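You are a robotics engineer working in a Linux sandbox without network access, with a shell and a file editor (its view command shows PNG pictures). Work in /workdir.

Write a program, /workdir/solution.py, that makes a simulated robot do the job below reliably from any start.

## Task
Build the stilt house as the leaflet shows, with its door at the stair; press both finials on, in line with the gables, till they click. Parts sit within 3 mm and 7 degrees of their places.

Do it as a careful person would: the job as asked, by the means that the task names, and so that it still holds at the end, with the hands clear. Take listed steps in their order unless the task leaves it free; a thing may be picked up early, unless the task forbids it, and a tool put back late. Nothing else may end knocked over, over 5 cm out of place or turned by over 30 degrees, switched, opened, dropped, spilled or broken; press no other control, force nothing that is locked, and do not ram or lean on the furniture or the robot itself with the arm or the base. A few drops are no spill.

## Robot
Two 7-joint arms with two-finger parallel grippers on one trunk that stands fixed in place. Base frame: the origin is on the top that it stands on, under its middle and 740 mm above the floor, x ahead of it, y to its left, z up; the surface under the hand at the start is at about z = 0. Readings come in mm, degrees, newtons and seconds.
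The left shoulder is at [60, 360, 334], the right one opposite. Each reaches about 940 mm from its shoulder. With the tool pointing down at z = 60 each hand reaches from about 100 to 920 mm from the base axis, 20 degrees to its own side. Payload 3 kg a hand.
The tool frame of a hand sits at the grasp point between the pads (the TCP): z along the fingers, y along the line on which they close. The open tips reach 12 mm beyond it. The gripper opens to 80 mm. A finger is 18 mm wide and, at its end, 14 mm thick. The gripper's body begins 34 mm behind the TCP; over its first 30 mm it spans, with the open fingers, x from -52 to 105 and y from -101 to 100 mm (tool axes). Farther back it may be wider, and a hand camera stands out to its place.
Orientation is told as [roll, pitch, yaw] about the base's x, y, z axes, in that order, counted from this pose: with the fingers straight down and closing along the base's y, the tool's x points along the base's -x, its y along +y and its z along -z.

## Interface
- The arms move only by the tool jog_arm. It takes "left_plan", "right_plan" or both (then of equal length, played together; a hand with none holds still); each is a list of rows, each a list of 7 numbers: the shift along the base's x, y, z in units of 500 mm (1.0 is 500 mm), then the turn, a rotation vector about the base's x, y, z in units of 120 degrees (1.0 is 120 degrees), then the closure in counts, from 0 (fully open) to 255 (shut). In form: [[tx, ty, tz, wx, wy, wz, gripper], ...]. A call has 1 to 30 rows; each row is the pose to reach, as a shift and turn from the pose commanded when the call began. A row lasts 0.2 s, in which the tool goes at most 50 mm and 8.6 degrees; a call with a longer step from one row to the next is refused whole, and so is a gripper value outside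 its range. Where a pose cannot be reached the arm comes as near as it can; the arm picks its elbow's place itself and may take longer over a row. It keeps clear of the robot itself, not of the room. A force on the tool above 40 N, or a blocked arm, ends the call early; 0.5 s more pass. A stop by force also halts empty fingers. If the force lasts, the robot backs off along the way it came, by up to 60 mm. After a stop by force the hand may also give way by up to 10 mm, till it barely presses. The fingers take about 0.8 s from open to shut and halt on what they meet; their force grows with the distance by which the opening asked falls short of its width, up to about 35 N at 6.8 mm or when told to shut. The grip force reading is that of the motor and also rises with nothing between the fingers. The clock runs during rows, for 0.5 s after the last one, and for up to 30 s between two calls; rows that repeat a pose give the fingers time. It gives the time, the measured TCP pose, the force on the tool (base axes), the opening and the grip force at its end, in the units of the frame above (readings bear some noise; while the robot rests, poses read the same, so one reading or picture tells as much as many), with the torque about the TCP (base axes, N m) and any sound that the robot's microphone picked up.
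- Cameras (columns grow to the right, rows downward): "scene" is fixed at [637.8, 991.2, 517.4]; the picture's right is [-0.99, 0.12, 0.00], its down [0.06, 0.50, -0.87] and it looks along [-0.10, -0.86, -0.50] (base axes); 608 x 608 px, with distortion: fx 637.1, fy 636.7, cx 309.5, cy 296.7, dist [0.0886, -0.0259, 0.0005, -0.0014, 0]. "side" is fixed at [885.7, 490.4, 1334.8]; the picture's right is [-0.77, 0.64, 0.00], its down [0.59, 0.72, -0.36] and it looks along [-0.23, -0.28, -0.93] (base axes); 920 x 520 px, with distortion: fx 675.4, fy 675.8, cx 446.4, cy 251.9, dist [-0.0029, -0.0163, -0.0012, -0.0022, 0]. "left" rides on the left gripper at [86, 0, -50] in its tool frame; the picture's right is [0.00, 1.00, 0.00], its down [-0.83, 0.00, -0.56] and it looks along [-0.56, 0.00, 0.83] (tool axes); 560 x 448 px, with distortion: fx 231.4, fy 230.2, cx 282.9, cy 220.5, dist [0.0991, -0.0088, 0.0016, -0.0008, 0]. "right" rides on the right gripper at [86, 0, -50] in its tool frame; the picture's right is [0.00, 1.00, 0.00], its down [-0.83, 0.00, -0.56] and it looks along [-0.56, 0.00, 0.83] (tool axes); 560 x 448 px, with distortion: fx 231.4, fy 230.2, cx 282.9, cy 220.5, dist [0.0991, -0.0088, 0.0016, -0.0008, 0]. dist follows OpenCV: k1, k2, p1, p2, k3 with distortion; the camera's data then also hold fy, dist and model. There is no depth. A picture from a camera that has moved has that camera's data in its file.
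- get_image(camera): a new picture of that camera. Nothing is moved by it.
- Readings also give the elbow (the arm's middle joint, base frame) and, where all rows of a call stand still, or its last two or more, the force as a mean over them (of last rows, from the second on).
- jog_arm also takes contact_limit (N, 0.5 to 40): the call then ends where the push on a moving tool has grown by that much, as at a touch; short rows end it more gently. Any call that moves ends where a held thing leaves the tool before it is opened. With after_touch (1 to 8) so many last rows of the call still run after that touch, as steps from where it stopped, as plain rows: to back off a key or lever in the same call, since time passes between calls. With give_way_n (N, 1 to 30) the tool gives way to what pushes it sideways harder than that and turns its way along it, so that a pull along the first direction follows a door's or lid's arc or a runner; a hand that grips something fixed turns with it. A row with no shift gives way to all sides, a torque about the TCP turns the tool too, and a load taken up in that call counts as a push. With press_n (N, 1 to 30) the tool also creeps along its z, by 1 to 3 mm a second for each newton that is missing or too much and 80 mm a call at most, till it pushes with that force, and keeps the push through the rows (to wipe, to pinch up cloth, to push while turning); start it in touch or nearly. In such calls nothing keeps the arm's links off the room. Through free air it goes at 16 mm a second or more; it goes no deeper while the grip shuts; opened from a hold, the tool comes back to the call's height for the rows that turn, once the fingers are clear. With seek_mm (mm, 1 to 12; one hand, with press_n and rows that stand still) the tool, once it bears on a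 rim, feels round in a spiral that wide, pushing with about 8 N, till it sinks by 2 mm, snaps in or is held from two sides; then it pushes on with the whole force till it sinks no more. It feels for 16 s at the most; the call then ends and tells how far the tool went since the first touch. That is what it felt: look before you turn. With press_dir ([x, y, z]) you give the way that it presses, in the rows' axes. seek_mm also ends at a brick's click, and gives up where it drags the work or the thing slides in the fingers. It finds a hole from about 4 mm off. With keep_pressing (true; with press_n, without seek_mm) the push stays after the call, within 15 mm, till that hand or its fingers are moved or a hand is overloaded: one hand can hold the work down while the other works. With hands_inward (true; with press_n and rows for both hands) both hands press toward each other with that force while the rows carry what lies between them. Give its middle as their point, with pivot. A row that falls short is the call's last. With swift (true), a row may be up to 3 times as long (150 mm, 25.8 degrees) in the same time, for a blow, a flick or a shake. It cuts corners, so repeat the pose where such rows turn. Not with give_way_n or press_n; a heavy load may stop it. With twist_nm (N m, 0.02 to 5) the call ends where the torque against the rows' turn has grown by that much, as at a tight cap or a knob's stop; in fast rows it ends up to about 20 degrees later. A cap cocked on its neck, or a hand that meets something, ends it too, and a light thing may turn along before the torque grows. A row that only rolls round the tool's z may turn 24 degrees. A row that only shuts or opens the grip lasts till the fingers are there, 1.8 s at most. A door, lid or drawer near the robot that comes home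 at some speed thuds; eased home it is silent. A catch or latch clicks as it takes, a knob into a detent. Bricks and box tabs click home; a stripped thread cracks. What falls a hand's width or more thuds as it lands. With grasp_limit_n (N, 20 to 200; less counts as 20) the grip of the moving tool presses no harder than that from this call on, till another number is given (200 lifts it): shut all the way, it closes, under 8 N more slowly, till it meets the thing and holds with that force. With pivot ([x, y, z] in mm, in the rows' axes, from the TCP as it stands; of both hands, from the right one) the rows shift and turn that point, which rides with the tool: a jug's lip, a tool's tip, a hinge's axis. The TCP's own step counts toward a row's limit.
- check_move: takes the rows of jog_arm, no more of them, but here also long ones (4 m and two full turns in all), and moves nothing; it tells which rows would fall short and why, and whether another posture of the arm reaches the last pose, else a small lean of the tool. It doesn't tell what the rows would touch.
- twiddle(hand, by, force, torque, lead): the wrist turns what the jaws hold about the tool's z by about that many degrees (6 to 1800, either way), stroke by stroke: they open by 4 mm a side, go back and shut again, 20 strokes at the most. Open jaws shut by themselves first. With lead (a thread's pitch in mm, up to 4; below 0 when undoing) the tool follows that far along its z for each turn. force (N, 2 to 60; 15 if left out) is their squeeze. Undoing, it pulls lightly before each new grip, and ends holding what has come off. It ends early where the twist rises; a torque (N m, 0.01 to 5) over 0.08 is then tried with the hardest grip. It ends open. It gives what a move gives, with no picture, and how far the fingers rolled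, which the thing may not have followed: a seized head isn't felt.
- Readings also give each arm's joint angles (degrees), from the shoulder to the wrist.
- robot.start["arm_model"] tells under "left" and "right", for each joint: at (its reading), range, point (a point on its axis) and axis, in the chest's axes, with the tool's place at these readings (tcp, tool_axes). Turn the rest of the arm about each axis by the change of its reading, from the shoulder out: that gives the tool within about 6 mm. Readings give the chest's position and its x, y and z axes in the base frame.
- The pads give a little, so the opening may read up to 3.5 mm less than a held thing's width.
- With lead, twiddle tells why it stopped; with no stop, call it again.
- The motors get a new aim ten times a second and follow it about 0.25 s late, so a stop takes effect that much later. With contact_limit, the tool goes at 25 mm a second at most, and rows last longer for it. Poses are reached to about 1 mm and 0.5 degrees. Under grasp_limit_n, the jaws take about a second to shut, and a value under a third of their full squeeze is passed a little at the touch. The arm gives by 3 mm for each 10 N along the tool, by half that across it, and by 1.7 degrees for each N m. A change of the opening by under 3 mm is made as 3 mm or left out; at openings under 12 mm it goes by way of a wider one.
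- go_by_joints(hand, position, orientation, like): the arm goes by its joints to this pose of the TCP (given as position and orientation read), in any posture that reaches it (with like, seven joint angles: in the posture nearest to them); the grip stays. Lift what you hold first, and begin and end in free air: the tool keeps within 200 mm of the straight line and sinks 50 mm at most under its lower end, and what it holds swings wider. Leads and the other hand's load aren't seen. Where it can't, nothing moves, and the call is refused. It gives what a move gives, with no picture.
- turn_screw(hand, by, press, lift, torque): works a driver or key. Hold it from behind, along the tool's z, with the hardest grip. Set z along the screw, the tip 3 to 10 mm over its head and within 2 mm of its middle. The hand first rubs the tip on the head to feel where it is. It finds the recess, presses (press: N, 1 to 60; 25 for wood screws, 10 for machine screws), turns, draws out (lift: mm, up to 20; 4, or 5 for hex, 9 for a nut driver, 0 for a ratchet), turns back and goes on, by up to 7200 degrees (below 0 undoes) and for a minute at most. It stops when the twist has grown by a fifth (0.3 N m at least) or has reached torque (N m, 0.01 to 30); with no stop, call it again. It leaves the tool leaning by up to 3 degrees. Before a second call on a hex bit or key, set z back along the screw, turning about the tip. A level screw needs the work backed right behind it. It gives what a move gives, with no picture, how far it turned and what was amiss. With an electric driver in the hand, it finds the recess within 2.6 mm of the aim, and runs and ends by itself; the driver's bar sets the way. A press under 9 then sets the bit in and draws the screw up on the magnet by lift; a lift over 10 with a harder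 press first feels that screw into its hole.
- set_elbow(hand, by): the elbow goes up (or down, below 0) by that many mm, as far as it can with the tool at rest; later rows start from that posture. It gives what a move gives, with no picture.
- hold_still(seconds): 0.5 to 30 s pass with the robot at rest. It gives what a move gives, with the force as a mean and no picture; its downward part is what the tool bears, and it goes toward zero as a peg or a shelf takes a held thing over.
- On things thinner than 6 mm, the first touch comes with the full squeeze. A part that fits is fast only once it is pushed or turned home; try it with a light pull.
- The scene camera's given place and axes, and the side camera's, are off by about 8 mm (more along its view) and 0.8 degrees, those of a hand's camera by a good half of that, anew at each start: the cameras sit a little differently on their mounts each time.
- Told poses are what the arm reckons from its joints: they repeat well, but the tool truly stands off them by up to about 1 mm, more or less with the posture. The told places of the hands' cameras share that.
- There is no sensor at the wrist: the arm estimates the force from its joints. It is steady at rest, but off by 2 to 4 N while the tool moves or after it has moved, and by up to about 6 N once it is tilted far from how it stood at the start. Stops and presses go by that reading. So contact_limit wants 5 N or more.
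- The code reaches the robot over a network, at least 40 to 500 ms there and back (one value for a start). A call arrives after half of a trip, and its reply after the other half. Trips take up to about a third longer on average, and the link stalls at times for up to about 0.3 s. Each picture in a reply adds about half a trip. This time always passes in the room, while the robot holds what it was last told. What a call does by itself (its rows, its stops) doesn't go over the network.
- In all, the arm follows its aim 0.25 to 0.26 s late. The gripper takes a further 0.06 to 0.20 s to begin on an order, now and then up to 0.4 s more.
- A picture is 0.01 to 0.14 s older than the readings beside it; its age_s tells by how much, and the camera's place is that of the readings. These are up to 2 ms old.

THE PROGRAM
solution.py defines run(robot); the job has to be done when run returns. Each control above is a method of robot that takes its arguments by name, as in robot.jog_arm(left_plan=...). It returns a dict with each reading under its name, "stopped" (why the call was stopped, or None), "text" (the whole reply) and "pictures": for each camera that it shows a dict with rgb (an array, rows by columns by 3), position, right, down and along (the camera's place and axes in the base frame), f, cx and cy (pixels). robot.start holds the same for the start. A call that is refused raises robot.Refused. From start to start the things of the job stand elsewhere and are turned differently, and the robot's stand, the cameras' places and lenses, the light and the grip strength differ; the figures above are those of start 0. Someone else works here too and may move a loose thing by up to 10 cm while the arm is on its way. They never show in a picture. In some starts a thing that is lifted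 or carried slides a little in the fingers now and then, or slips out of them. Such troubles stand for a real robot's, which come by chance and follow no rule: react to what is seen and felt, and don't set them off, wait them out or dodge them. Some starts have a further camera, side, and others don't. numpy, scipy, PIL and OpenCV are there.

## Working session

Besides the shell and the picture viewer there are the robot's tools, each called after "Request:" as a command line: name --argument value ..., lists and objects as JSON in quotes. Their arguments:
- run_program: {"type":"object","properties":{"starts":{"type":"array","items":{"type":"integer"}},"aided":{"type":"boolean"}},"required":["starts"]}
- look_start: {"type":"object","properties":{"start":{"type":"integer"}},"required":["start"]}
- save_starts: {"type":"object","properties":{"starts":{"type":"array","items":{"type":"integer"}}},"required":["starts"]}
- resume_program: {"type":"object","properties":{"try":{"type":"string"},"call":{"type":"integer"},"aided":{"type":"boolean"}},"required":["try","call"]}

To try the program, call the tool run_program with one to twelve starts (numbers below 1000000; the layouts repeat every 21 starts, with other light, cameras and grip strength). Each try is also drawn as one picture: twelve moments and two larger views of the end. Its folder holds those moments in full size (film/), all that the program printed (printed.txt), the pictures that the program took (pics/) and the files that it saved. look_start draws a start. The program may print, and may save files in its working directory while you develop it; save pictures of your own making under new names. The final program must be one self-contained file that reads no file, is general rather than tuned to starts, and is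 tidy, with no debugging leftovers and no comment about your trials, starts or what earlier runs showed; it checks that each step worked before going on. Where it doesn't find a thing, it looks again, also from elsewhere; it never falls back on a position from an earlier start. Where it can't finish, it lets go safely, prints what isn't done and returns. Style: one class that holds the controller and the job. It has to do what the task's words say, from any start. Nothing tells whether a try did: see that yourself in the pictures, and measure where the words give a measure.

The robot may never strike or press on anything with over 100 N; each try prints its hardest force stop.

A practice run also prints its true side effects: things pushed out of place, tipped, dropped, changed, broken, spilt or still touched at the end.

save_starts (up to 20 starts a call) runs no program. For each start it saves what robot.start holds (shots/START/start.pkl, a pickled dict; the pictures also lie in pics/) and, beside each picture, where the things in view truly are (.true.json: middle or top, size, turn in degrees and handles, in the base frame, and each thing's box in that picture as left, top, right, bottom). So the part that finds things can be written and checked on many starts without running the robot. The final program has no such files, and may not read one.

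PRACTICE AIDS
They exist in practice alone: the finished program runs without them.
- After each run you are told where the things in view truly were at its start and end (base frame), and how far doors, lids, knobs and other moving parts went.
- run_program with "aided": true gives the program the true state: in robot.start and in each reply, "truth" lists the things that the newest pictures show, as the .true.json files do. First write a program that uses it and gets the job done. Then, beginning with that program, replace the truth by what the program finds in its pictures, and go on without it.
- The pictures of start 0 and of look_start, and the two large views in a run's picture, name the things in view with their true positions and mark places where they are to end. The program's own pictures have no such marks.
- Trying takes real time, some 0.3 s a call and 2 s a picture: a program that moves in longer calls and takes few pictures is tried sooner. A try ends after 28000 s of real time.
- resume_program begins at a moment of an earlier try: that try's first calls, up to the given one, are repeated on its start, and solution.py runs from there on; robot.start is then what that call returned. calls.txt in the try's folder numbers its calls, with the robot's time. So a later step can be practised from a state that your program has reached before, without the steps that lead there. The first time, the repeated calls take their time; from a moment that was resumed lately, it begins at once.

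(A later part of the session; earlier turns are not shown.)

```bash
cd /workdir; ls; ls runs | tail -5; wc -l runs/038_start169/log.txt; grep -n -i "drag" runs/038_start169/log.txt | head -30
```

```text
dev
pics
runs
shots
solution.py
src
start0
v
037_start170
037_start171
037_start172
037_start173
038_start169
70 runs/038_start169/log.txt
3: [3] drag gable from [412.4 -54.4  13.4] by [ 181.9 -105.     5. ]
16: [22] drag gable from [425.1 -59.7  15.3] by [ 15.  -26.    3.3]
31: [41] drag gable from [426.5 -66.2  15.1] by [173.9 -46.6   3.4]
46: [65] drag gable from [511.7 -81.3  18.7] by [ 86.9 -23.3  -0.2]
```

```bash
cd /workdir; cat dev/build.sh; cat dev/ff.sh; wc -l src/*
```

```text
#!/bin/bash
# build.sh final | dev ["extra python" | file]
cd /workdir
cat $(ls src/p*.py | LC_ALL=C sort) > solution.py
if [ "$1" != final ]; then cat dev/harness.py >> solution.py; if [ -f "$2" ]; then cat "$2" >> solution.py; else echo -e "$2" >> solution.py; fi; fi
python -c "import solution"
#!/bin/bash
cd /workdir/dev; export OMP_NUM_THREADS=1 OPENBLAS_NUM_THREADS=1
echo ${@:-$(seq 0 20)} | tr ' ' '\n' | timeout 560 xargs -P2 -n1 python fake.py 2>&1 | sort -n
    79 src/p0_head.py
    74 src/p1_geometry.py
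   251 src/p2_shapes.py
   125 src/p3_arm.py
    78 src/p4_motion.py
   247 src/p5_views.py
   225 src/p6_search.py
   228 src/p7_room.py
   451 src/p8_plan.py
   226 src/p90_stock.py
   332 src/p91_handle.py
   248 src/p92_job.py
  2564 total
```

```bash
cd /workdir; cut -c1-220 runs/038_start169/log.txt; grep -n "def drag" -A62 src/p91_handle.py
```

```text
== gable 8 @call 3 t=523
  hook z 36.176527939919836
 [3] drag gable from [412.4 -54.4  13.4] by [ 181.9 -105.     5. ]
 plan right c0 w0 lean 24/24 open 0/0
 [6] confirm m0.81 [ 0.3  0.2 -0.5] [-0.  -0.   0.1]
   [8] jog_arm stopped=stopped in row 12 (right hand): the force on the tool changed by as much as was asked; the commanded pose now lies on the row's line, as far along as 
   [9] jog_arm stopped=stopped in row 13 (right hand): the force on the tool changed by as much as was asked; the commanded pose now lies on the row's line, as far along as 
 press 5 F [-1.1 -1.1  0.4] [18.2 -9.3  3.9] 0.0 False z 30.9
 [10] MISS gable by lose m0.81 at [432.  -63.8  12. ] 
Trying again: the gable had to be drawn out.
  [17] best place gable m0.81 views 3 [425.1 -59.7  15.4] [-0.86, 0.44, -0.25]
  [22] best place gable m0.82 views 5 [425.1 -59.7  15.3] [-0.86, 0.44, -0.25]
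  check stil 0.59/140 floo 0.87/1284 door 0.79/1657 boar 0.78/1720
== gable 8 @call 22 t=563
  hook z 38.63295914823945
 [22] drag gable from [425.1 -59.7  15.3] by [ 15.  -26.    3.3]
 plan right c0 w0 lean 24/24 open 0/0
 [25] confirm m0.81 [ 0.5  0.1 -0.2] [-0.  -0.   0.1]
   [27] jog_arm stopped=stopped in row 13 (right hand): the force on the tool changed by as much as was asked; the commanded pose now lies on the row's line, as far along as 
   [28] jog_arm stopped=stopped in row 11 (right hand): the force on the tool changed by as much as was asked; the commanded pose now lies on the row's line, as far along as 
 press 5 F [ 0.6  0.5 -1.1] [ 5.4 -7.1 -1.1] 0.0 False z 34.5
 [29] MISS gable by lose m0.81 at [432.1 -67.1  10.1] 
Trying again: the gable had to be drawn out.
   find level=True 0.00 None
   find level=False 0.82 (array([426., -66.,  15.]), [-0.98, -0.01, -0.22])
  [36] best place gable m0.82 views 3 [426.4 -66.4  15.1] [-0.98, -0.01, -0.22]
  [41] best place gable m0.83 views 5 [426.5 -66.2  15.1] [-0.98, -0.01, -0.21]
  check stil 0.58/137 floo 0.87/1252 door 0.78/1607 boar 0.78/1713
== gable 8 @call 41 t=609
  hook z 37.80545282733019
 [41] drag gable from [426.5 -66.2  15.1] by [173.9 -46.6   3.4]
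 plan right c0 w0 lean 24/24 open 0/0
 [47] confirm m0.82 [ 0.2 -0.3 -0.1] [-0.  -0.   0.1]
   [49] jog_arm stopped=stopped in row 12 (right hand): the force on the tool changed by as much as was asked; the commanded pose now lies on the row's line, as far along as 
 press 5 F [-4.2 -0.8  6.3] [ 42.1 -11.4  -0.1] 0.0 False z 34.7
 press 5 F [-3.1 -0.7  5.1] [ 43.5 -11.6   0.6] 0.0 False z 34.6
   [52] jog_arm stopped=stopped in row 9 (right hand): the force on the tool changed by as much as was asked; the commanded pose now lies on the row's line, as far along as t
 press 5 F [-0.6 -2.8  1.7] [ 1.9 -1.7  0.4] 0.0 False z 35.2
 [53] MISS gable by lose m0.82 at [515.3 -92.   12.8] 
Trying again: the gable had to be drawn out.
  [60] best place gable m0.66 views 3 [511.9 -81.4  17.7] [-0.99, 0.11, -0.09]
  [65] best place gable m0.83 views 5 [511.7 -81.3  18.7] [-0.99, 0.11, -0.01]
  check stil 0.52/67 stil 0.45/65 floo 0.87/1092 door 0.76/1260 boar 0.79/1848
== gable 8 @call 65 t=664
  hook z 38.47200276384024
 [65] drag gable from [511.7 -81.3  18.7] by [ 86.9 -23.3  -0.2]
 plan right c0 w0 lean 24/24 open 0/0
 [70] confirm m0.83 [ 0.6  0.2 -0.5] [-0.  -0.  -0.1]
   [72] jog_arm stopped=stopped in row 11 (right hand): the force on the tool changed by as much as was asked; the commanded pose now lies on the row's line, as far along as 
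 press 5 F [-1.9  0.6  4. ] [ 43.8 -12.2   1.6] 0.0 False z 36.1
 press 5 F [-6.1 -0.7  3.3] [ 42.7 -12.   -0.1] 0.0 False z 37.7
 [75] MISS gable by lose m0.83 at [ 599.3 -106.    17.8] 
Trying again: the gable had to be drawn out.
   find level=True 0.86 (array([574., -95.,  18.]), [-0.99, 0.14, -0.01])
  [83] best place gable m0.86 views 3 [573.7 -94.9  18.2] [-0.99, 0.14, -0.01]
  [89] best place gable m0.84 views 5 [573.6 -94.9  18.5] [-0.99, 0.14, -0.0]
  check stil 0.49/100 stil 0.53/155 floo 0.86/1120 boar 0.80/1592
== gable 8 @call 89 t=722
 plan right c138 w36 lean 0/0 open 52/52
 [92] confirm m0.78 [0.7 0.2 0.1] [-0.  -0.  -0.2]
 [97] load m0.80/0.61 s0 [-0.2  0.2 -0.2] [ 0.2  0.1 -0.2] base None vis [281]
 [97] hand over right w36 > w5
 [104] load m0.82/0.69 s1 [0.5 0.4 0. ] [ 0.  -0.1  0.1] base None vis [94, 283]
 [111] load m0.76/0.78 s1 [ 0.4 -0.2  0.4] [-0.1 -0.1  0.2] base None vis [118, 297]
 [118] load m0.77/0.81 s1 [-0.3  0.  -0.6] [-0.  -0.3  0.1] base [ 0.1 -0.1 -0. ] [ 0.  -0.   0.1] vis [118, 229]
 [121] load m0.77/0.85 s0 [-0.1  0.1  0.1] [-0.   0.2 -0. ] base [ 0.   0.  -0.1] [-0. -0.  0.] vis [118, 213]
 lower 0.3 F [-0.7  1.2  1.7] off [-0.  -0.3  0.3]
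 [127] seat m0.85 [-0.2 -0.1  0.5] [-0.1  0.   0. ]
END clock 801 cpu 59 real 319 calls 127
MISHAPS [('gable', 4)] OPEN ['jar', 'stair', 'roof', 'finial', 'finial']
155:    def drag(self, thing, plan):
156-        """Draws a part along with a corner of the shut fingers in its window, and then looks for it."""
157-        arm, shift = plan.arm, (plan.place.low.tool - plan.pick.low.tool)[:3, 3] * (1, 1, 0)
158-        self.approach(plan)
159-        self.confirm(thing, [self.look(arm)])
160-        top, out, tool = (self.over(thing.pose @ plan.grasp.tool, height)
161-                          for height in (plan.pick.rise, 29, 0))
162-        self.glide(arm, top)
163-        self.jog(arm, self.line(top, out, 10) + self.line(out, self.raised(tool, -7), 4), contact_limit=6)
164-        strokes = int(norm(shift) / 46) + 1
165-        for _ in range(strokes if norm((arm.tool - tool)[:, 3]) < 8 else 0):
166-            stroke = [arm.tool] * 4 + self.line(arm.tool, self.moved(arm.tool, shift / strokes), 3)
167-            if not self.jog(arm, stroke, press_n=5, press_dir=[0, 0, -1], contact_limit=18):
168-                break
169-        thing.pose = self.moved(thing.pose, (arm.tool - tool)[:3, 3])
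170-        self.lift(arm, plan.place.rise)
171-        self.lose(thing, "had to be drawn out")
172-
173-    def hand_over(self, plan):
174-        """Passes a held part to the other hand."""
175-        giver, taker, thing = plan.first.arm, plan.second.arm, plan.first.arm.load
176-        self.park(taker)
177-        self.set_opening(taker, plan.taking.near.opening)
178-        self.travel(giver, plan.giving.near)
179-        if not self.try_travel(taker, plan.taking.away):
180-            raise RuntimeError("the hands do not get together")
181-        self.measure_load(giver, self.two_views(taker))
182-        if not self.hands_fit(self.present_grasp(giver), plan.second.grasp, 2):
183-            raise RuntimeError(f"the {thing.kind} has slid too far in the fingers")
184-        tool = thing.pose @ plan.second.grasp.tool
185-        self.glide(taker, tool @ self.pose((0, 0, -60)))
186-        taken = self.close_on(taker, thing, plan.second.grasp, self.line(taker.tool, tool, 10))
187-        leaver, stances = (giver, plan.giving) if taken else (taker, plan.taking)
188-        leaver.load = None
189-        self.set_opening(leaver, stances.near.opening)
190-        self.glide(leaver, leaver.tool @ inv(stances.near.tool) @ stances.away.tool, 15)
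191-        if not taken:
192-            raise RuntimeError(f"the other hand does not get hold of the {thing.kind}")
193-        self.measure_load(taker, self.two_views(taker))
194-
195-    def bring_over(self, arm, seat, twin):
196-        """Carries a held part high over its seat, and looks at it from new sides till it is plain."""
197-        thing, watcher = arm.load, self.other(arm)
198-        for _ in range(3):
199-            access = self.way_in(thing, self.home(seat) @ twin)
200-            self.travel(arm, access.top)
201-            self.post_watcher(thing, access, seat.entry + 7)
202-            plain, slide = self.measure_load(arm, self.both_views(arm), seat.base)
203-            if plain and slide < 5:
204-                break
205-            watcher.vain.append(watcher.tool)
206-
207-    def hover(self, arm, seat, twin):
208-        """Holds a part just over its seat and measures both there. Returns the stances for going in.
209-
210-        A gable comes down a little farther out, so that it passes the ends of the walls.
211-        """
212-        access = self.way_in(arm.load, self.home(seat) @ twin)
213-        outward = (seat.kind == "gable") * self.unit((self.home(seat) - seat.base.pose)[:2, 3])
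214-        for _ in range(3):
215-            self.glide(arm, self.moved(access.low.tool, (*4 * outward, seat.entry + 7)), 15, contact_limit=12)
216-            _, slide = self.measure_load(arm, self.both_views(arm), seat.base)
217-            access = self.way_in(arm.load, self.home(seat) @ twin)
```

```bash
cd /workdir/dev; python calls.py 038_start169 7 10 2>&1 | cut -c1-420; python calls.py 038_start169 26 29 | cut -c1-420; python calls.py 038_start169 49 53 | cut -c1-420; grep -n "drag" -A12 ../runs/037_start169/log.txt | cut -c1-250 | head -40
```

```text
7 jog_ r 1  t535 [428.9 -51.7  83.3] [13. 20. 32.] F [-0.1  0.4 -2. ] w0.0 g32  
8 jog_ r 12 {'contact_limit': 6} t538 [418.6 -51.7  31.3] [13. 20. 32.] F [-1.5 -1.8 -0.5] w0.0 g31 stopped in row 12 (right hand): the force on the tool changed by as mu 
9 jog_ r 19 {'press_n': 5, 'press_dir': [0, 0, -1], 'contact_limit': 18} t541 [436.8 -61.   35.2] [14. 20. 32.] F [-1.1 -1.1  0.4] w0.0 g31 stopped in row 13 (right hand): the force on the tool changed by as mu 
10 jog_ r 6  t543 [448.6 -62.1  82.1] [14. 20. 32.] F [-1.6 -0.7 -0.9] w0.0 g32  
26 jog_ r 1  t579 [444.7 -60.7  95.5] [14. 20.  3.] F [-1.1 -2.  -0.3] w0.0 g32  
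27 jog_ r 13 {'contact_limit': 6} t583 [435.9 -54.4  34.6] [13. 19.  3.] F [ 0.5 -1.7 -1.1] w0.0 g32 stopped in row 13 (right hand): the force on the tool changed by as mu 
28 jog_ r 14 {'press_n': 5, 'press_dir': [0, 0, -1], 'contact_limit': 18} t586 [441.3 -61.5  33.5] [14. 20.  3.] F [ 0.6  0.5 -1.1] w0.0 g32 stopped in row 11 (right hand): the force on the tool changed by as mu 
29 jog_ r 6  t588 [451.2 -68.4  80.7] [14. 20.  3.] F [ 0.  -1.2 -0.5] w0.0 g32  
49 jog_ r 12 {'contact_limit': 6} t631 [447.6 -55.5  35.4] [ 14.  20. -42.] F [ 0.4 -1.2  0.1] w0.0 g32 stopped in row 12 (right hand): the force on the tool changed by as mu 
50 jog_ r 19 {'press_n': 5, 'press_dir': [0, 0, -1], 'contact_limit': 18} t635 [489.7 -66.9  35.3] [ 14.  20. -42.] F [-4.2 -0.8  6.3] w0.0 g32  
51 jog_ r 19 {'press_n': 5, 'press_dir': [0, 0, -1], 'contact_limit': 18} t640 [533.2 -78.5  35.9] [ 14.  20. -42.] F [-3.1 -0.7  5.1] w0.0 g32  
52 jog_ r 19 {'press_n': 5, 'press_dir': [0, 0, -1], 'contact_limit': 18} t642 [535.1 -80.2  36.3] [ 13.  21. -42.] F [-0.6 -2.8  1.7] w0.0 g32 stopped in row 9 (right hand): the force on the tool changed by as muc 
53 jog_ r 6  t644 [538.4 -91.5  92.7] [ 13.  21. -42.] F [ 1.  -2.1 -2. ] w0.0 g32  
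88: [274] drag gable from [412.4 -54.4  13.4] by [ 181.9 -105.     5. ]
89- plan right c0 w0 lean 24/24 open 0/0
90- [277] confirm m0.81 [ 0.3 -0.  -0.4] [-0. -0.  0.]
91-   [279] jog_arm stopped=stopped in row 12 (right hand): the force on the tool changed by as much as was asked; the commanded pose now lies on the row's line, as far along as 
92- press 5 F [-4.5 -1.   6.9] [ 35.8 -20.3   3.5] 0.0 False z 30.8
93-   [281] jog_arm stopped=stopped in row 18 (right hand): the force on the tool passed its limit at 40 N (the readings are from after the stop); the commanded pose is now the m
94- press 5 F [-0.5 -1.3  2.2] [ 17.8 -11.4   1.4] 0.0 False z 34.3
95- [282] MISS gable by lose m0.81 at [467.4 -86.6  13. ] 
96-Trying again: the gable had to be drawn out.
97-  [289] best place gable m0.84 views 3 [467.8 -86.9  18.7] [-0.9, 0.44, -0.01]
98-  [294] best place gable m0.83 views 5 [467.9 -86.9  18.8] [-0.9, 0.44, -0.0]
99-  check stil 0.57/132 stil 0.45/66 floo 0.87/1090 door 0.83/1407 boar 0.76/1843
100-== gable 8 @call 294 t=568
```

```bash
cd /workdir; cat src/p92_job.py
```

```text
    # ------------------------------------------------------------------ the job

    def make_seats(self):
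        """The leaflet's steps: each part, what bears it, its place there, and how deep it goes in."""
        steps = [("stilt", "board", (x, y, 6), 0, 12) for y in (44, 2) for x in (-44, 44)]
        steps += [("floor", "board", (0, 23, 66), 0, 11),
                  ("window wall", "floor", (0, 35.5, 8), 0, 8),
                  ("door wall", "floor", (0, -35.5, 8), 0, 8),
                  ("gable", "floor", (-59.5, 0, 8), 90, 8), ("gable", "floor", (59.5, 0, 8), 90, 8),
                  ("jar", "board", (47, -62, 13), 0, 5), ("stair", "board", (0, -53.5, 13), 0, 5),
                  ("roof", "floor", (0, 0, 40.3), 0, 12),
                  ("finial", "roof", (-57, 0, 82), 0, 8), ("finial", "roof", (57, 0, 82), 0, 8)]
        return [Record(kind=kind, base=self.of_kind(base)[0], entry=entry, clicked=False, mishaps=0,
                       pose=self.pose(place, (0, 0, yaw))) for kind, base, place, yaw, entry in steps]

    def of_kind(self, kind):
        return [thing for thing in self.things if thing.kind == kind]

    def twins(self, seat):
        """The ways in which a part may go into its seat; a finial first goes on loose, turned anyhow."""
        if seat.kind == "finial":
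            return [self.pose((0, 0, 2.5), (0, 0, yaw)) for yaw in range(0, 360, 20)]
        return self.shapes[seat.kind].twins

    def goals(self, seat):
        return [self.home(seat) @ twin for twin in self.twins(seat)]

    def lay_aside(self, thing, plan):
        if not self.holder(thing):
            self.pick(thing, plan)
        self.put_down(plan)

    def pass_on(self, thing, plan):
        """Hands a part over; one that lies is only picked up, and measured for a new plan."""
        if self.holder(thing):
            self.hand_over(plan)
        else:
            self.pick(thing, plan.first)
            self.measure_load(plan.first.arm, [self.look(plan.first.arm)])

    def plan_regrip(self, thing, goals):
        """A move that lays a part down so that one hand can then bring it to a goal, or None."""
        known = {}
        return self.plan_aside(thing, self.first_rests(thing.kind)[0],
                               lambda: self.plan_move(thing, goals, None, self.FAIR_COST, known))

    def plan_tumble(self, thing):
        """A move that turns a small part which is upside down half way back, onto a side; or None."""
        sides = [self.pose(turn=tilt * axis) for tilt in (-72, 72, -105, 105) for axis in np.eye(3)[:2]
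                 if thing.shape.radius < self.SMALL and self.lean(thing.pose) > max(99, abs(tilt) + 20)]
        return next(filter(None, (self.plan_aside(thing, side) for side in sides)), None)

    def can_lift(self, thing):
        return self.plan_move(thing, [thing.pose], self.grasps(thing.shape) + self.rough_grasps(thing))

    def clear_neighbour(self, thing, goals):
        """Lays aside a loose part that hinders another one, where it lies or at its goal."""
        places = np.array([self.middle(thing), goals[0][:3, 3]])
        loose = sorted(filter(self.is_loose, self.standing(thing)),
                       key=lambda each: cdist(self.corners(each), places).min())
        stuck = not self.can_lift(thing)
        for count in range(1, 6 if stuck else 3):
            with self.supposing(loose[:count], self.pose((0, 0, -1000))):
                helps = self.can_lift(thing) if stuck else (
                    self.plan_move(thing, goals, dearest=self.FAIR_COST) or self.plan_regrip(thing, goals))
            for other in loose[count - 1::-1] if helps else []:
                least = cdist([self.middle(other)], places).min() + 50
                if plan := self.plan_aside(other, other.pose,
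                                           lambda: cdist([self.middle(other)], places).min() > least):
                    self.lay_aside(other, plan)
                    return True
        return False

    def shut_in(self):
        """The parts on the table that no hand would get at, once the steps before their own are done."""
        used, found = [], []
        with contextlib.ExitStack() as built:
            for seat in self.seats:
                part = self.without(self.of_kind(seat.kind), used)[0]
                if self.lowest(part) < 3 and not self.plan_move(part, [part.pose]):
                    found.append(part)
                built.enter_context(self.supposing([part], self.home(seat)))
                used.append(part)
        return found

    def clear_site(self):
        """Lays aside what the house would shut in."""
        for thing in self.shut_in():
            if plan := self.plan_move(thing, [thing.pose]) and self.plan_aside(thing, thing.pose):
                self.lay_aside(thing, plan)

    def set_down(self, arm):
        """Frees a hand. Its part is laid down as it was laid out if that can be done, or else as it hangs.

        If the way it seems to hang allows for neither, that is not trusted any more.
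        """
        thing = arm.load
        if plan := self.plan_aside(thing, self.first_rests(thing.kind)[0]):
            self.put_down(plan)
            return
        for height in (0, 10, 25):
            if plan := self.plan_aside(thing, self.TOOL_DOWN @ arm.grasp, height=height):
                self.put_down(plan)
                self.lose(thing, "had to be laid down as it hung")
        arm.grasp, arm.askew = arm.first_grasp, True
        raise RuntimeError(f"there is no room for the {thing.kind}")

    def empty_hands(self):
        for arm in self.arms.values():
            if arm.load:
                self.set_down(arm)

    def make_way(self, thing, goals):
        """Does one thing toward bringing a part to a goal, if one hand cannot do that at once."""
        holder = self.holder(thing)
        if (holder or thing.astray) and (plan := self.plan_pass(thing, goals)):
            self.pass_on(thing, plan)
        elif plan := self.plan_regrip(thing, goals):
            self.lay_aside(thing, plan)
        elif holder:
            self.set_down(holder)
        elif plan := self.plan_tumble(thing):
            self.lay_aside(thing, plan)
            self.lose(thing, "had to be laid on its side")
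        elif thing.astray and (plan := self.plan_aside(thing, thing.pose)):
            self.lay_aside(thing, plan)
        elif thing.astray and (plan := self.plan_drag(thing)):
            self.drag(thing, plan)
        elif thing.astray and (plan := self.plan_aside(thing, thing.pose, grasps=self.rough_grasps(thing))):
            self.lay_aside(thing, plan)
        elif not self.clear_neighbour(thing, goals):
            if not (plan := self.plan_pass(thing, goals)):
                return False
            self.pass_on(thing, plan)
        return True

    def candidates(self, seat):
        """The parts for a seat: one that is held, at first one that lies on the board, or else all."""
        things = [thing for thing in self.of_kind(seat.kind) if not thing.seat]
        things.sort(key=lambda thing: (thing.astray, -thing.pose[0, 3]))
        on_board = [thing for thing in things if thing.astray and seat.mishaps < 4
                    and abs(self.carry(inv(self.board.pose), self.middle(thing))[:2]).max() < 110]
        return [thing for thing in things if self.holder(thing)] or on_board or things

    def choose(self, seat):
        """A part for a seat and a plan for it, after making way for it if need be.

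        If there is none, the part is looked at anew, and grips at finer steps are tried next time.
        """
        dearest = self.FAIR_COST
        for rounds_left in range(10, -1, -1):
            things, goals = self.candidates(seat), self.goals(seat)
            for thing in things:
                if plan := self.plan_move(thing, goals, dearest=dearest):
                    return thing, plan
            if dearest == np.inf:
                break
            if rounds_left < 2 or not any(self.make_way(thing, goals) for thing in things):
                dearest = np.inf
        seat.mishaps += 3
        things[0].shape.grasps, things[0].shape.grasp_step = None, 5
        self.empty_hands()
        self.lose(things[0], "cannot be gripped")

    def fill(self, seat):
        """Brings a part into a seat while the other hand watches, and checks that it sits."""
        thing, plan = self.choose(seat)
        twin = self.twins(seat)[plan.index]
        if not self.holder(thing):
            self.post_watcher(thing, plan.place, seat.entry + 7, plan.pick.low, plan.pick.top)
            self.pick(thing, plan)
        seat.clicked = False
        self.insert(plan.arm, seat, twin)
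        self.check_seat(plan.arm, thing)

    def occupant(self, seat):
        return next((thing for thing in self.things if thing.seat is seat), None)

    def open_seats(self):
        return [seat for seat in self.seats
                if not self.occupant(seat) or (seat.kind == "finial" and not seat.clicked)]

    def work_on(self, seat):
        """Does what is next for a seat. After a mishap the job goes on from how things then are."""
        try:
            if any(arm.askew or arm.load.kind != seat.kind or seat.mishaps % 3 == 2
                   for arm in self.arms.values() if arm.load):
                self.empty_hands()
            if not any(thing.seat or self.holder(thing) for thing in self.things):
                self.clear_site()
            if self.occupant(seat):
                self.press_on(self.occupant(seat), seat)
            else:
                self.fill(seat)
        except (RuntimeError, self.robot.Refused) as mishap:
            seat.mishaps += 1
            if seat.mishaps > 11:
                raise
            print(f"Trying again: {mishap}.")
        self.find_missing()

    def inspect(self):
        """Looks at the finished house from all round."""
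        views = self.look_about(self.middle(self.board) + (0, 0, 90), 290, 40, 3)
        self.check_things(self.house(), views)
        self.find_missing()

    def centre_roof(self):
        """Draws the roof back by a finial if it stands off its seat."""
        for seat in self.seats[:-3:-1] * 2:
            if not self.open_seats() and norm(self.roof_slip()) > 0.7:
                self.work_on(seat)

    def build(self):
        """Does the leaflet's steps in their order, until a look at the house finds nothing amiss."""
        self.take_stock()
        self.seats = self.make_seats()
        for _ in range(3):
            while seats := self.open_seats():
                self.work_on(seats[0])
            self.centre_roof()
            self.inspect()
            if not self.open_seats():
                return
        raise RuntimeError("parts keep leaving their seats")

    def clear_hands(self):
        """Sets down what a hand still holds, and takes both hands away."""
        for _ in range(3):
            with contextlib.suppress(RuntimeError, self.robot.Refused):
                self.empty_hands()
        for arm in self.arms.values():
            with contextlib.suppress(RuntimeError, self.robot.Refused):
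                self.back_off(arm)
                self.park(arm)

    def run(self):
        try:
            self.build()
        except (RuntimeError, self.robot.Refused) as trouble:
            left = ", ".join(seat.kind for seat in self.open_seats()) if self.seats else "all parts"
            print(f"Not done, since {trouble}. Not in place: {left or 'nothing that is known of'}.")
        self.clear_hands()


def run(robot):
    StiltHouseBuilder(robot).run()
```

```bash
cd /workdir; dev/build.sh dev ""; dev/ff.sh > /tmp/ff.out; grep -c FAIL /tmp/ff.out; wc -l /tmp/ff.out; cut -c1-150 /tmp/ff.out | head -30
```

```text
0
21 /tmp/ff.out
0 36s 576s r21 p5 door r 0/0 c31 g8 v142/429; jar l 20/20 c32 g7 v164/65; stai l 50/50 c129 g4 v200/70; fini l 40/50 c93 v169/77; fini l 0/0 c2; fini 
1 36s 620s r30 p7 door r 0/0 c23 g8 v142/427; gabl l 0/0 c18 v115/215; jar l 20/20 c31 v211/96; stai l 40/40 c140 g5 v186/97; fini l 40/50 c92 v172/80
2 27s 517s r19 p2 door r 0/0 c31 g8 v142/426; jar l 20/20 c37 g7 v151/33; stai l 30/30 c81 g4 v270/58; fini l 40/50 c92 v171/85; fini l 0/0 c2; fini l
3 32s 582s r27 p6 wind l 0/0 c31 g6 v141/357; door l 0/0 c21 g8 v141/386; gabl l 0/0 c11 v115/255; gabl l 0/0 c11 v115/210; jar l 20/20 c34 v211/48; s
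4 31s 581s r28 p3 wind l 10/10 c33 v120/395; door l 0/0 c27 g8 v141/441; gabl l 0/0 c20 v115/182; gabl l 0/0 c20 v115/206; jar l 40/40 c76 g7 v156/35;
5 29s 549s r23 p3 door r 0/0 c21 g8 v141/443; jar l 20/20 c34 g7 v164/79; stai l 30/30 c83 g4 v269/118; fini l 40/50 c94 v169/80; fini l 0/0 c1; fini 
6 25s 534s r24 p3 door r 0/0 c29 g8 v142/442; jar l 20/20 c62 g4 v211/46; stai l 30/30 c81 g4 v269/59; fini l 40/50 c93 v169/77; fini l 0/0 c2; fini l
7 34s 624s r27 p8 wind l 10/10 c35 v120/414; door r 0/0 c25 g8 v145/431; gabl l 0/0 c19 v115/210; jar l 20/20 c35 v211/62; stai l 30/30 c80 g4 v269/11
8 37s 602s r27 p5 door r 0/0 c28 g8 v141/438; gabl l 0/0 c19 v115/221; jar l 20/20 c33 g7 v164/61; stai l 30/30 c79 g4 v269/59; fini l 40/50 c90 v169/
9 32s 569s r22 p7 door r 0/0 c25 g8 v141/389; gabl l 0/0 c18 v115/202; jar l 20/20 c36 g7 v164/81; stai l 30/30 c82 g4 v269/124; fini l 40/50 c93 g8 v
10 48s 691s r28 p7 wind l 10/10 c33 v120/409; door r 0/0 c26 g8 v104/385; jar l 20/20 c46 g8 v211/68; stai l 0/0 c1 v355/0 ASIDE; stai l 40/40 c107 g4
11 38s 610s r24 p3 wind l 10/10 c33 v120/380; door r 0/0 c26 g8 v145/388; jar l 20/20 c33 g7 v164/72; stai l 10/10 c21 g8 v341/52 ASIDE; stai l 40/40 
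12 36s 629s r29 p6 door r 0/0 c28 g8 v140/392; gabl l 0/0 c18 v115/215; jar l 20/20 c31 v211/105; stai l 40/40 c108 g4 v169/87; fini l 40/50 c91 v172/
13 39s 597s r24 p5 door r 0/0 c26 g8 v142/430; gabl l 0/0 c18 v115/213; jar l 20/20 c34 v211/55; stai l 40/40 c103 g4 v168/115; fini l 40/50 c93 v169/
14 27s 571s r23 p4 wind l 10/10 c33 v121/352; door l 0/0 c26 g8 v141/433; jar l 20/20 c48 g8 v211/56; stai l 40/40 c118 g4 v186/79; fini l 20/70 c100 
15 33s 585s r25 p6 wind l 10/10 c35 g8 v120/385; door r 0/0 c24 g8 v141/386; jar l 30/30 c64 v143/72; stai l 40/40 c104 g4 v169/88; fini l 40/50 c91 g
16 30s 613s r28 p2 door l 0/0 c27 g8 v141/424; jar l 30/30 c64 g5 v145/61; stai l 50/50 c101 v175/0 ASIDE; stai l 30/30 c83 g4 v268/41; fini l 40/50 c
17 35s 588s r28 p3 door r 0/0 c29 g8 v104/436; jar l 20/20 c32 g7 v164/36; stai l 10/10 c23 g7 v341/101 ASIDE; stai l 40/40 c116 g5 v242/68; fini l 40
18 43s 621s r23 p5 wind l 10/10 c35 g8 v121/378; door r 0/0 c24 g8 v145/388; jar l 20/20 c35 g7 v164/73; stai l 0/0 c1 v355/0 ASIDE; stai l 40/40 c107
19 40s 627s r22 p8 wind l 10/10 c26 v120/402; door l 0/0 c19 g8 v141/446; gabl l 0/0 c12 v115/211; gabl l 0/0 c17 v109/254; jar l 20/20 c35 g7 v164/62
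20 28s 588s r24 p7 door r 0/0 c25 g8 v141/425; gabl l 0/0 c19 v115/205; jar l 20/20 c35 v210/54; stai l 40/40 c105 g4 v168/114; fini l 40/50 c92 v169/
```

```bash
cd /workdir; dev/build.sh final; wc -l solution.py; awk 'length>110' solution.py | wc -l; grep -n -E "open\(|pickle|truth|imwrite|np\.save|np\.load|TODO|debug" solution.py | head; grep -n "print(" solution.py; cp solution.py /tmp/final_039.py; rm -rf /tmp/src_039; cp -r src /tmp/src_039
```

```text
2564 solution.py
0
2516:            print(f"Trying again: {mishap}.")
2559:            print(f"Not done, since {trouble}. Not in place: {left or 'nothing that is known of'}.")
```

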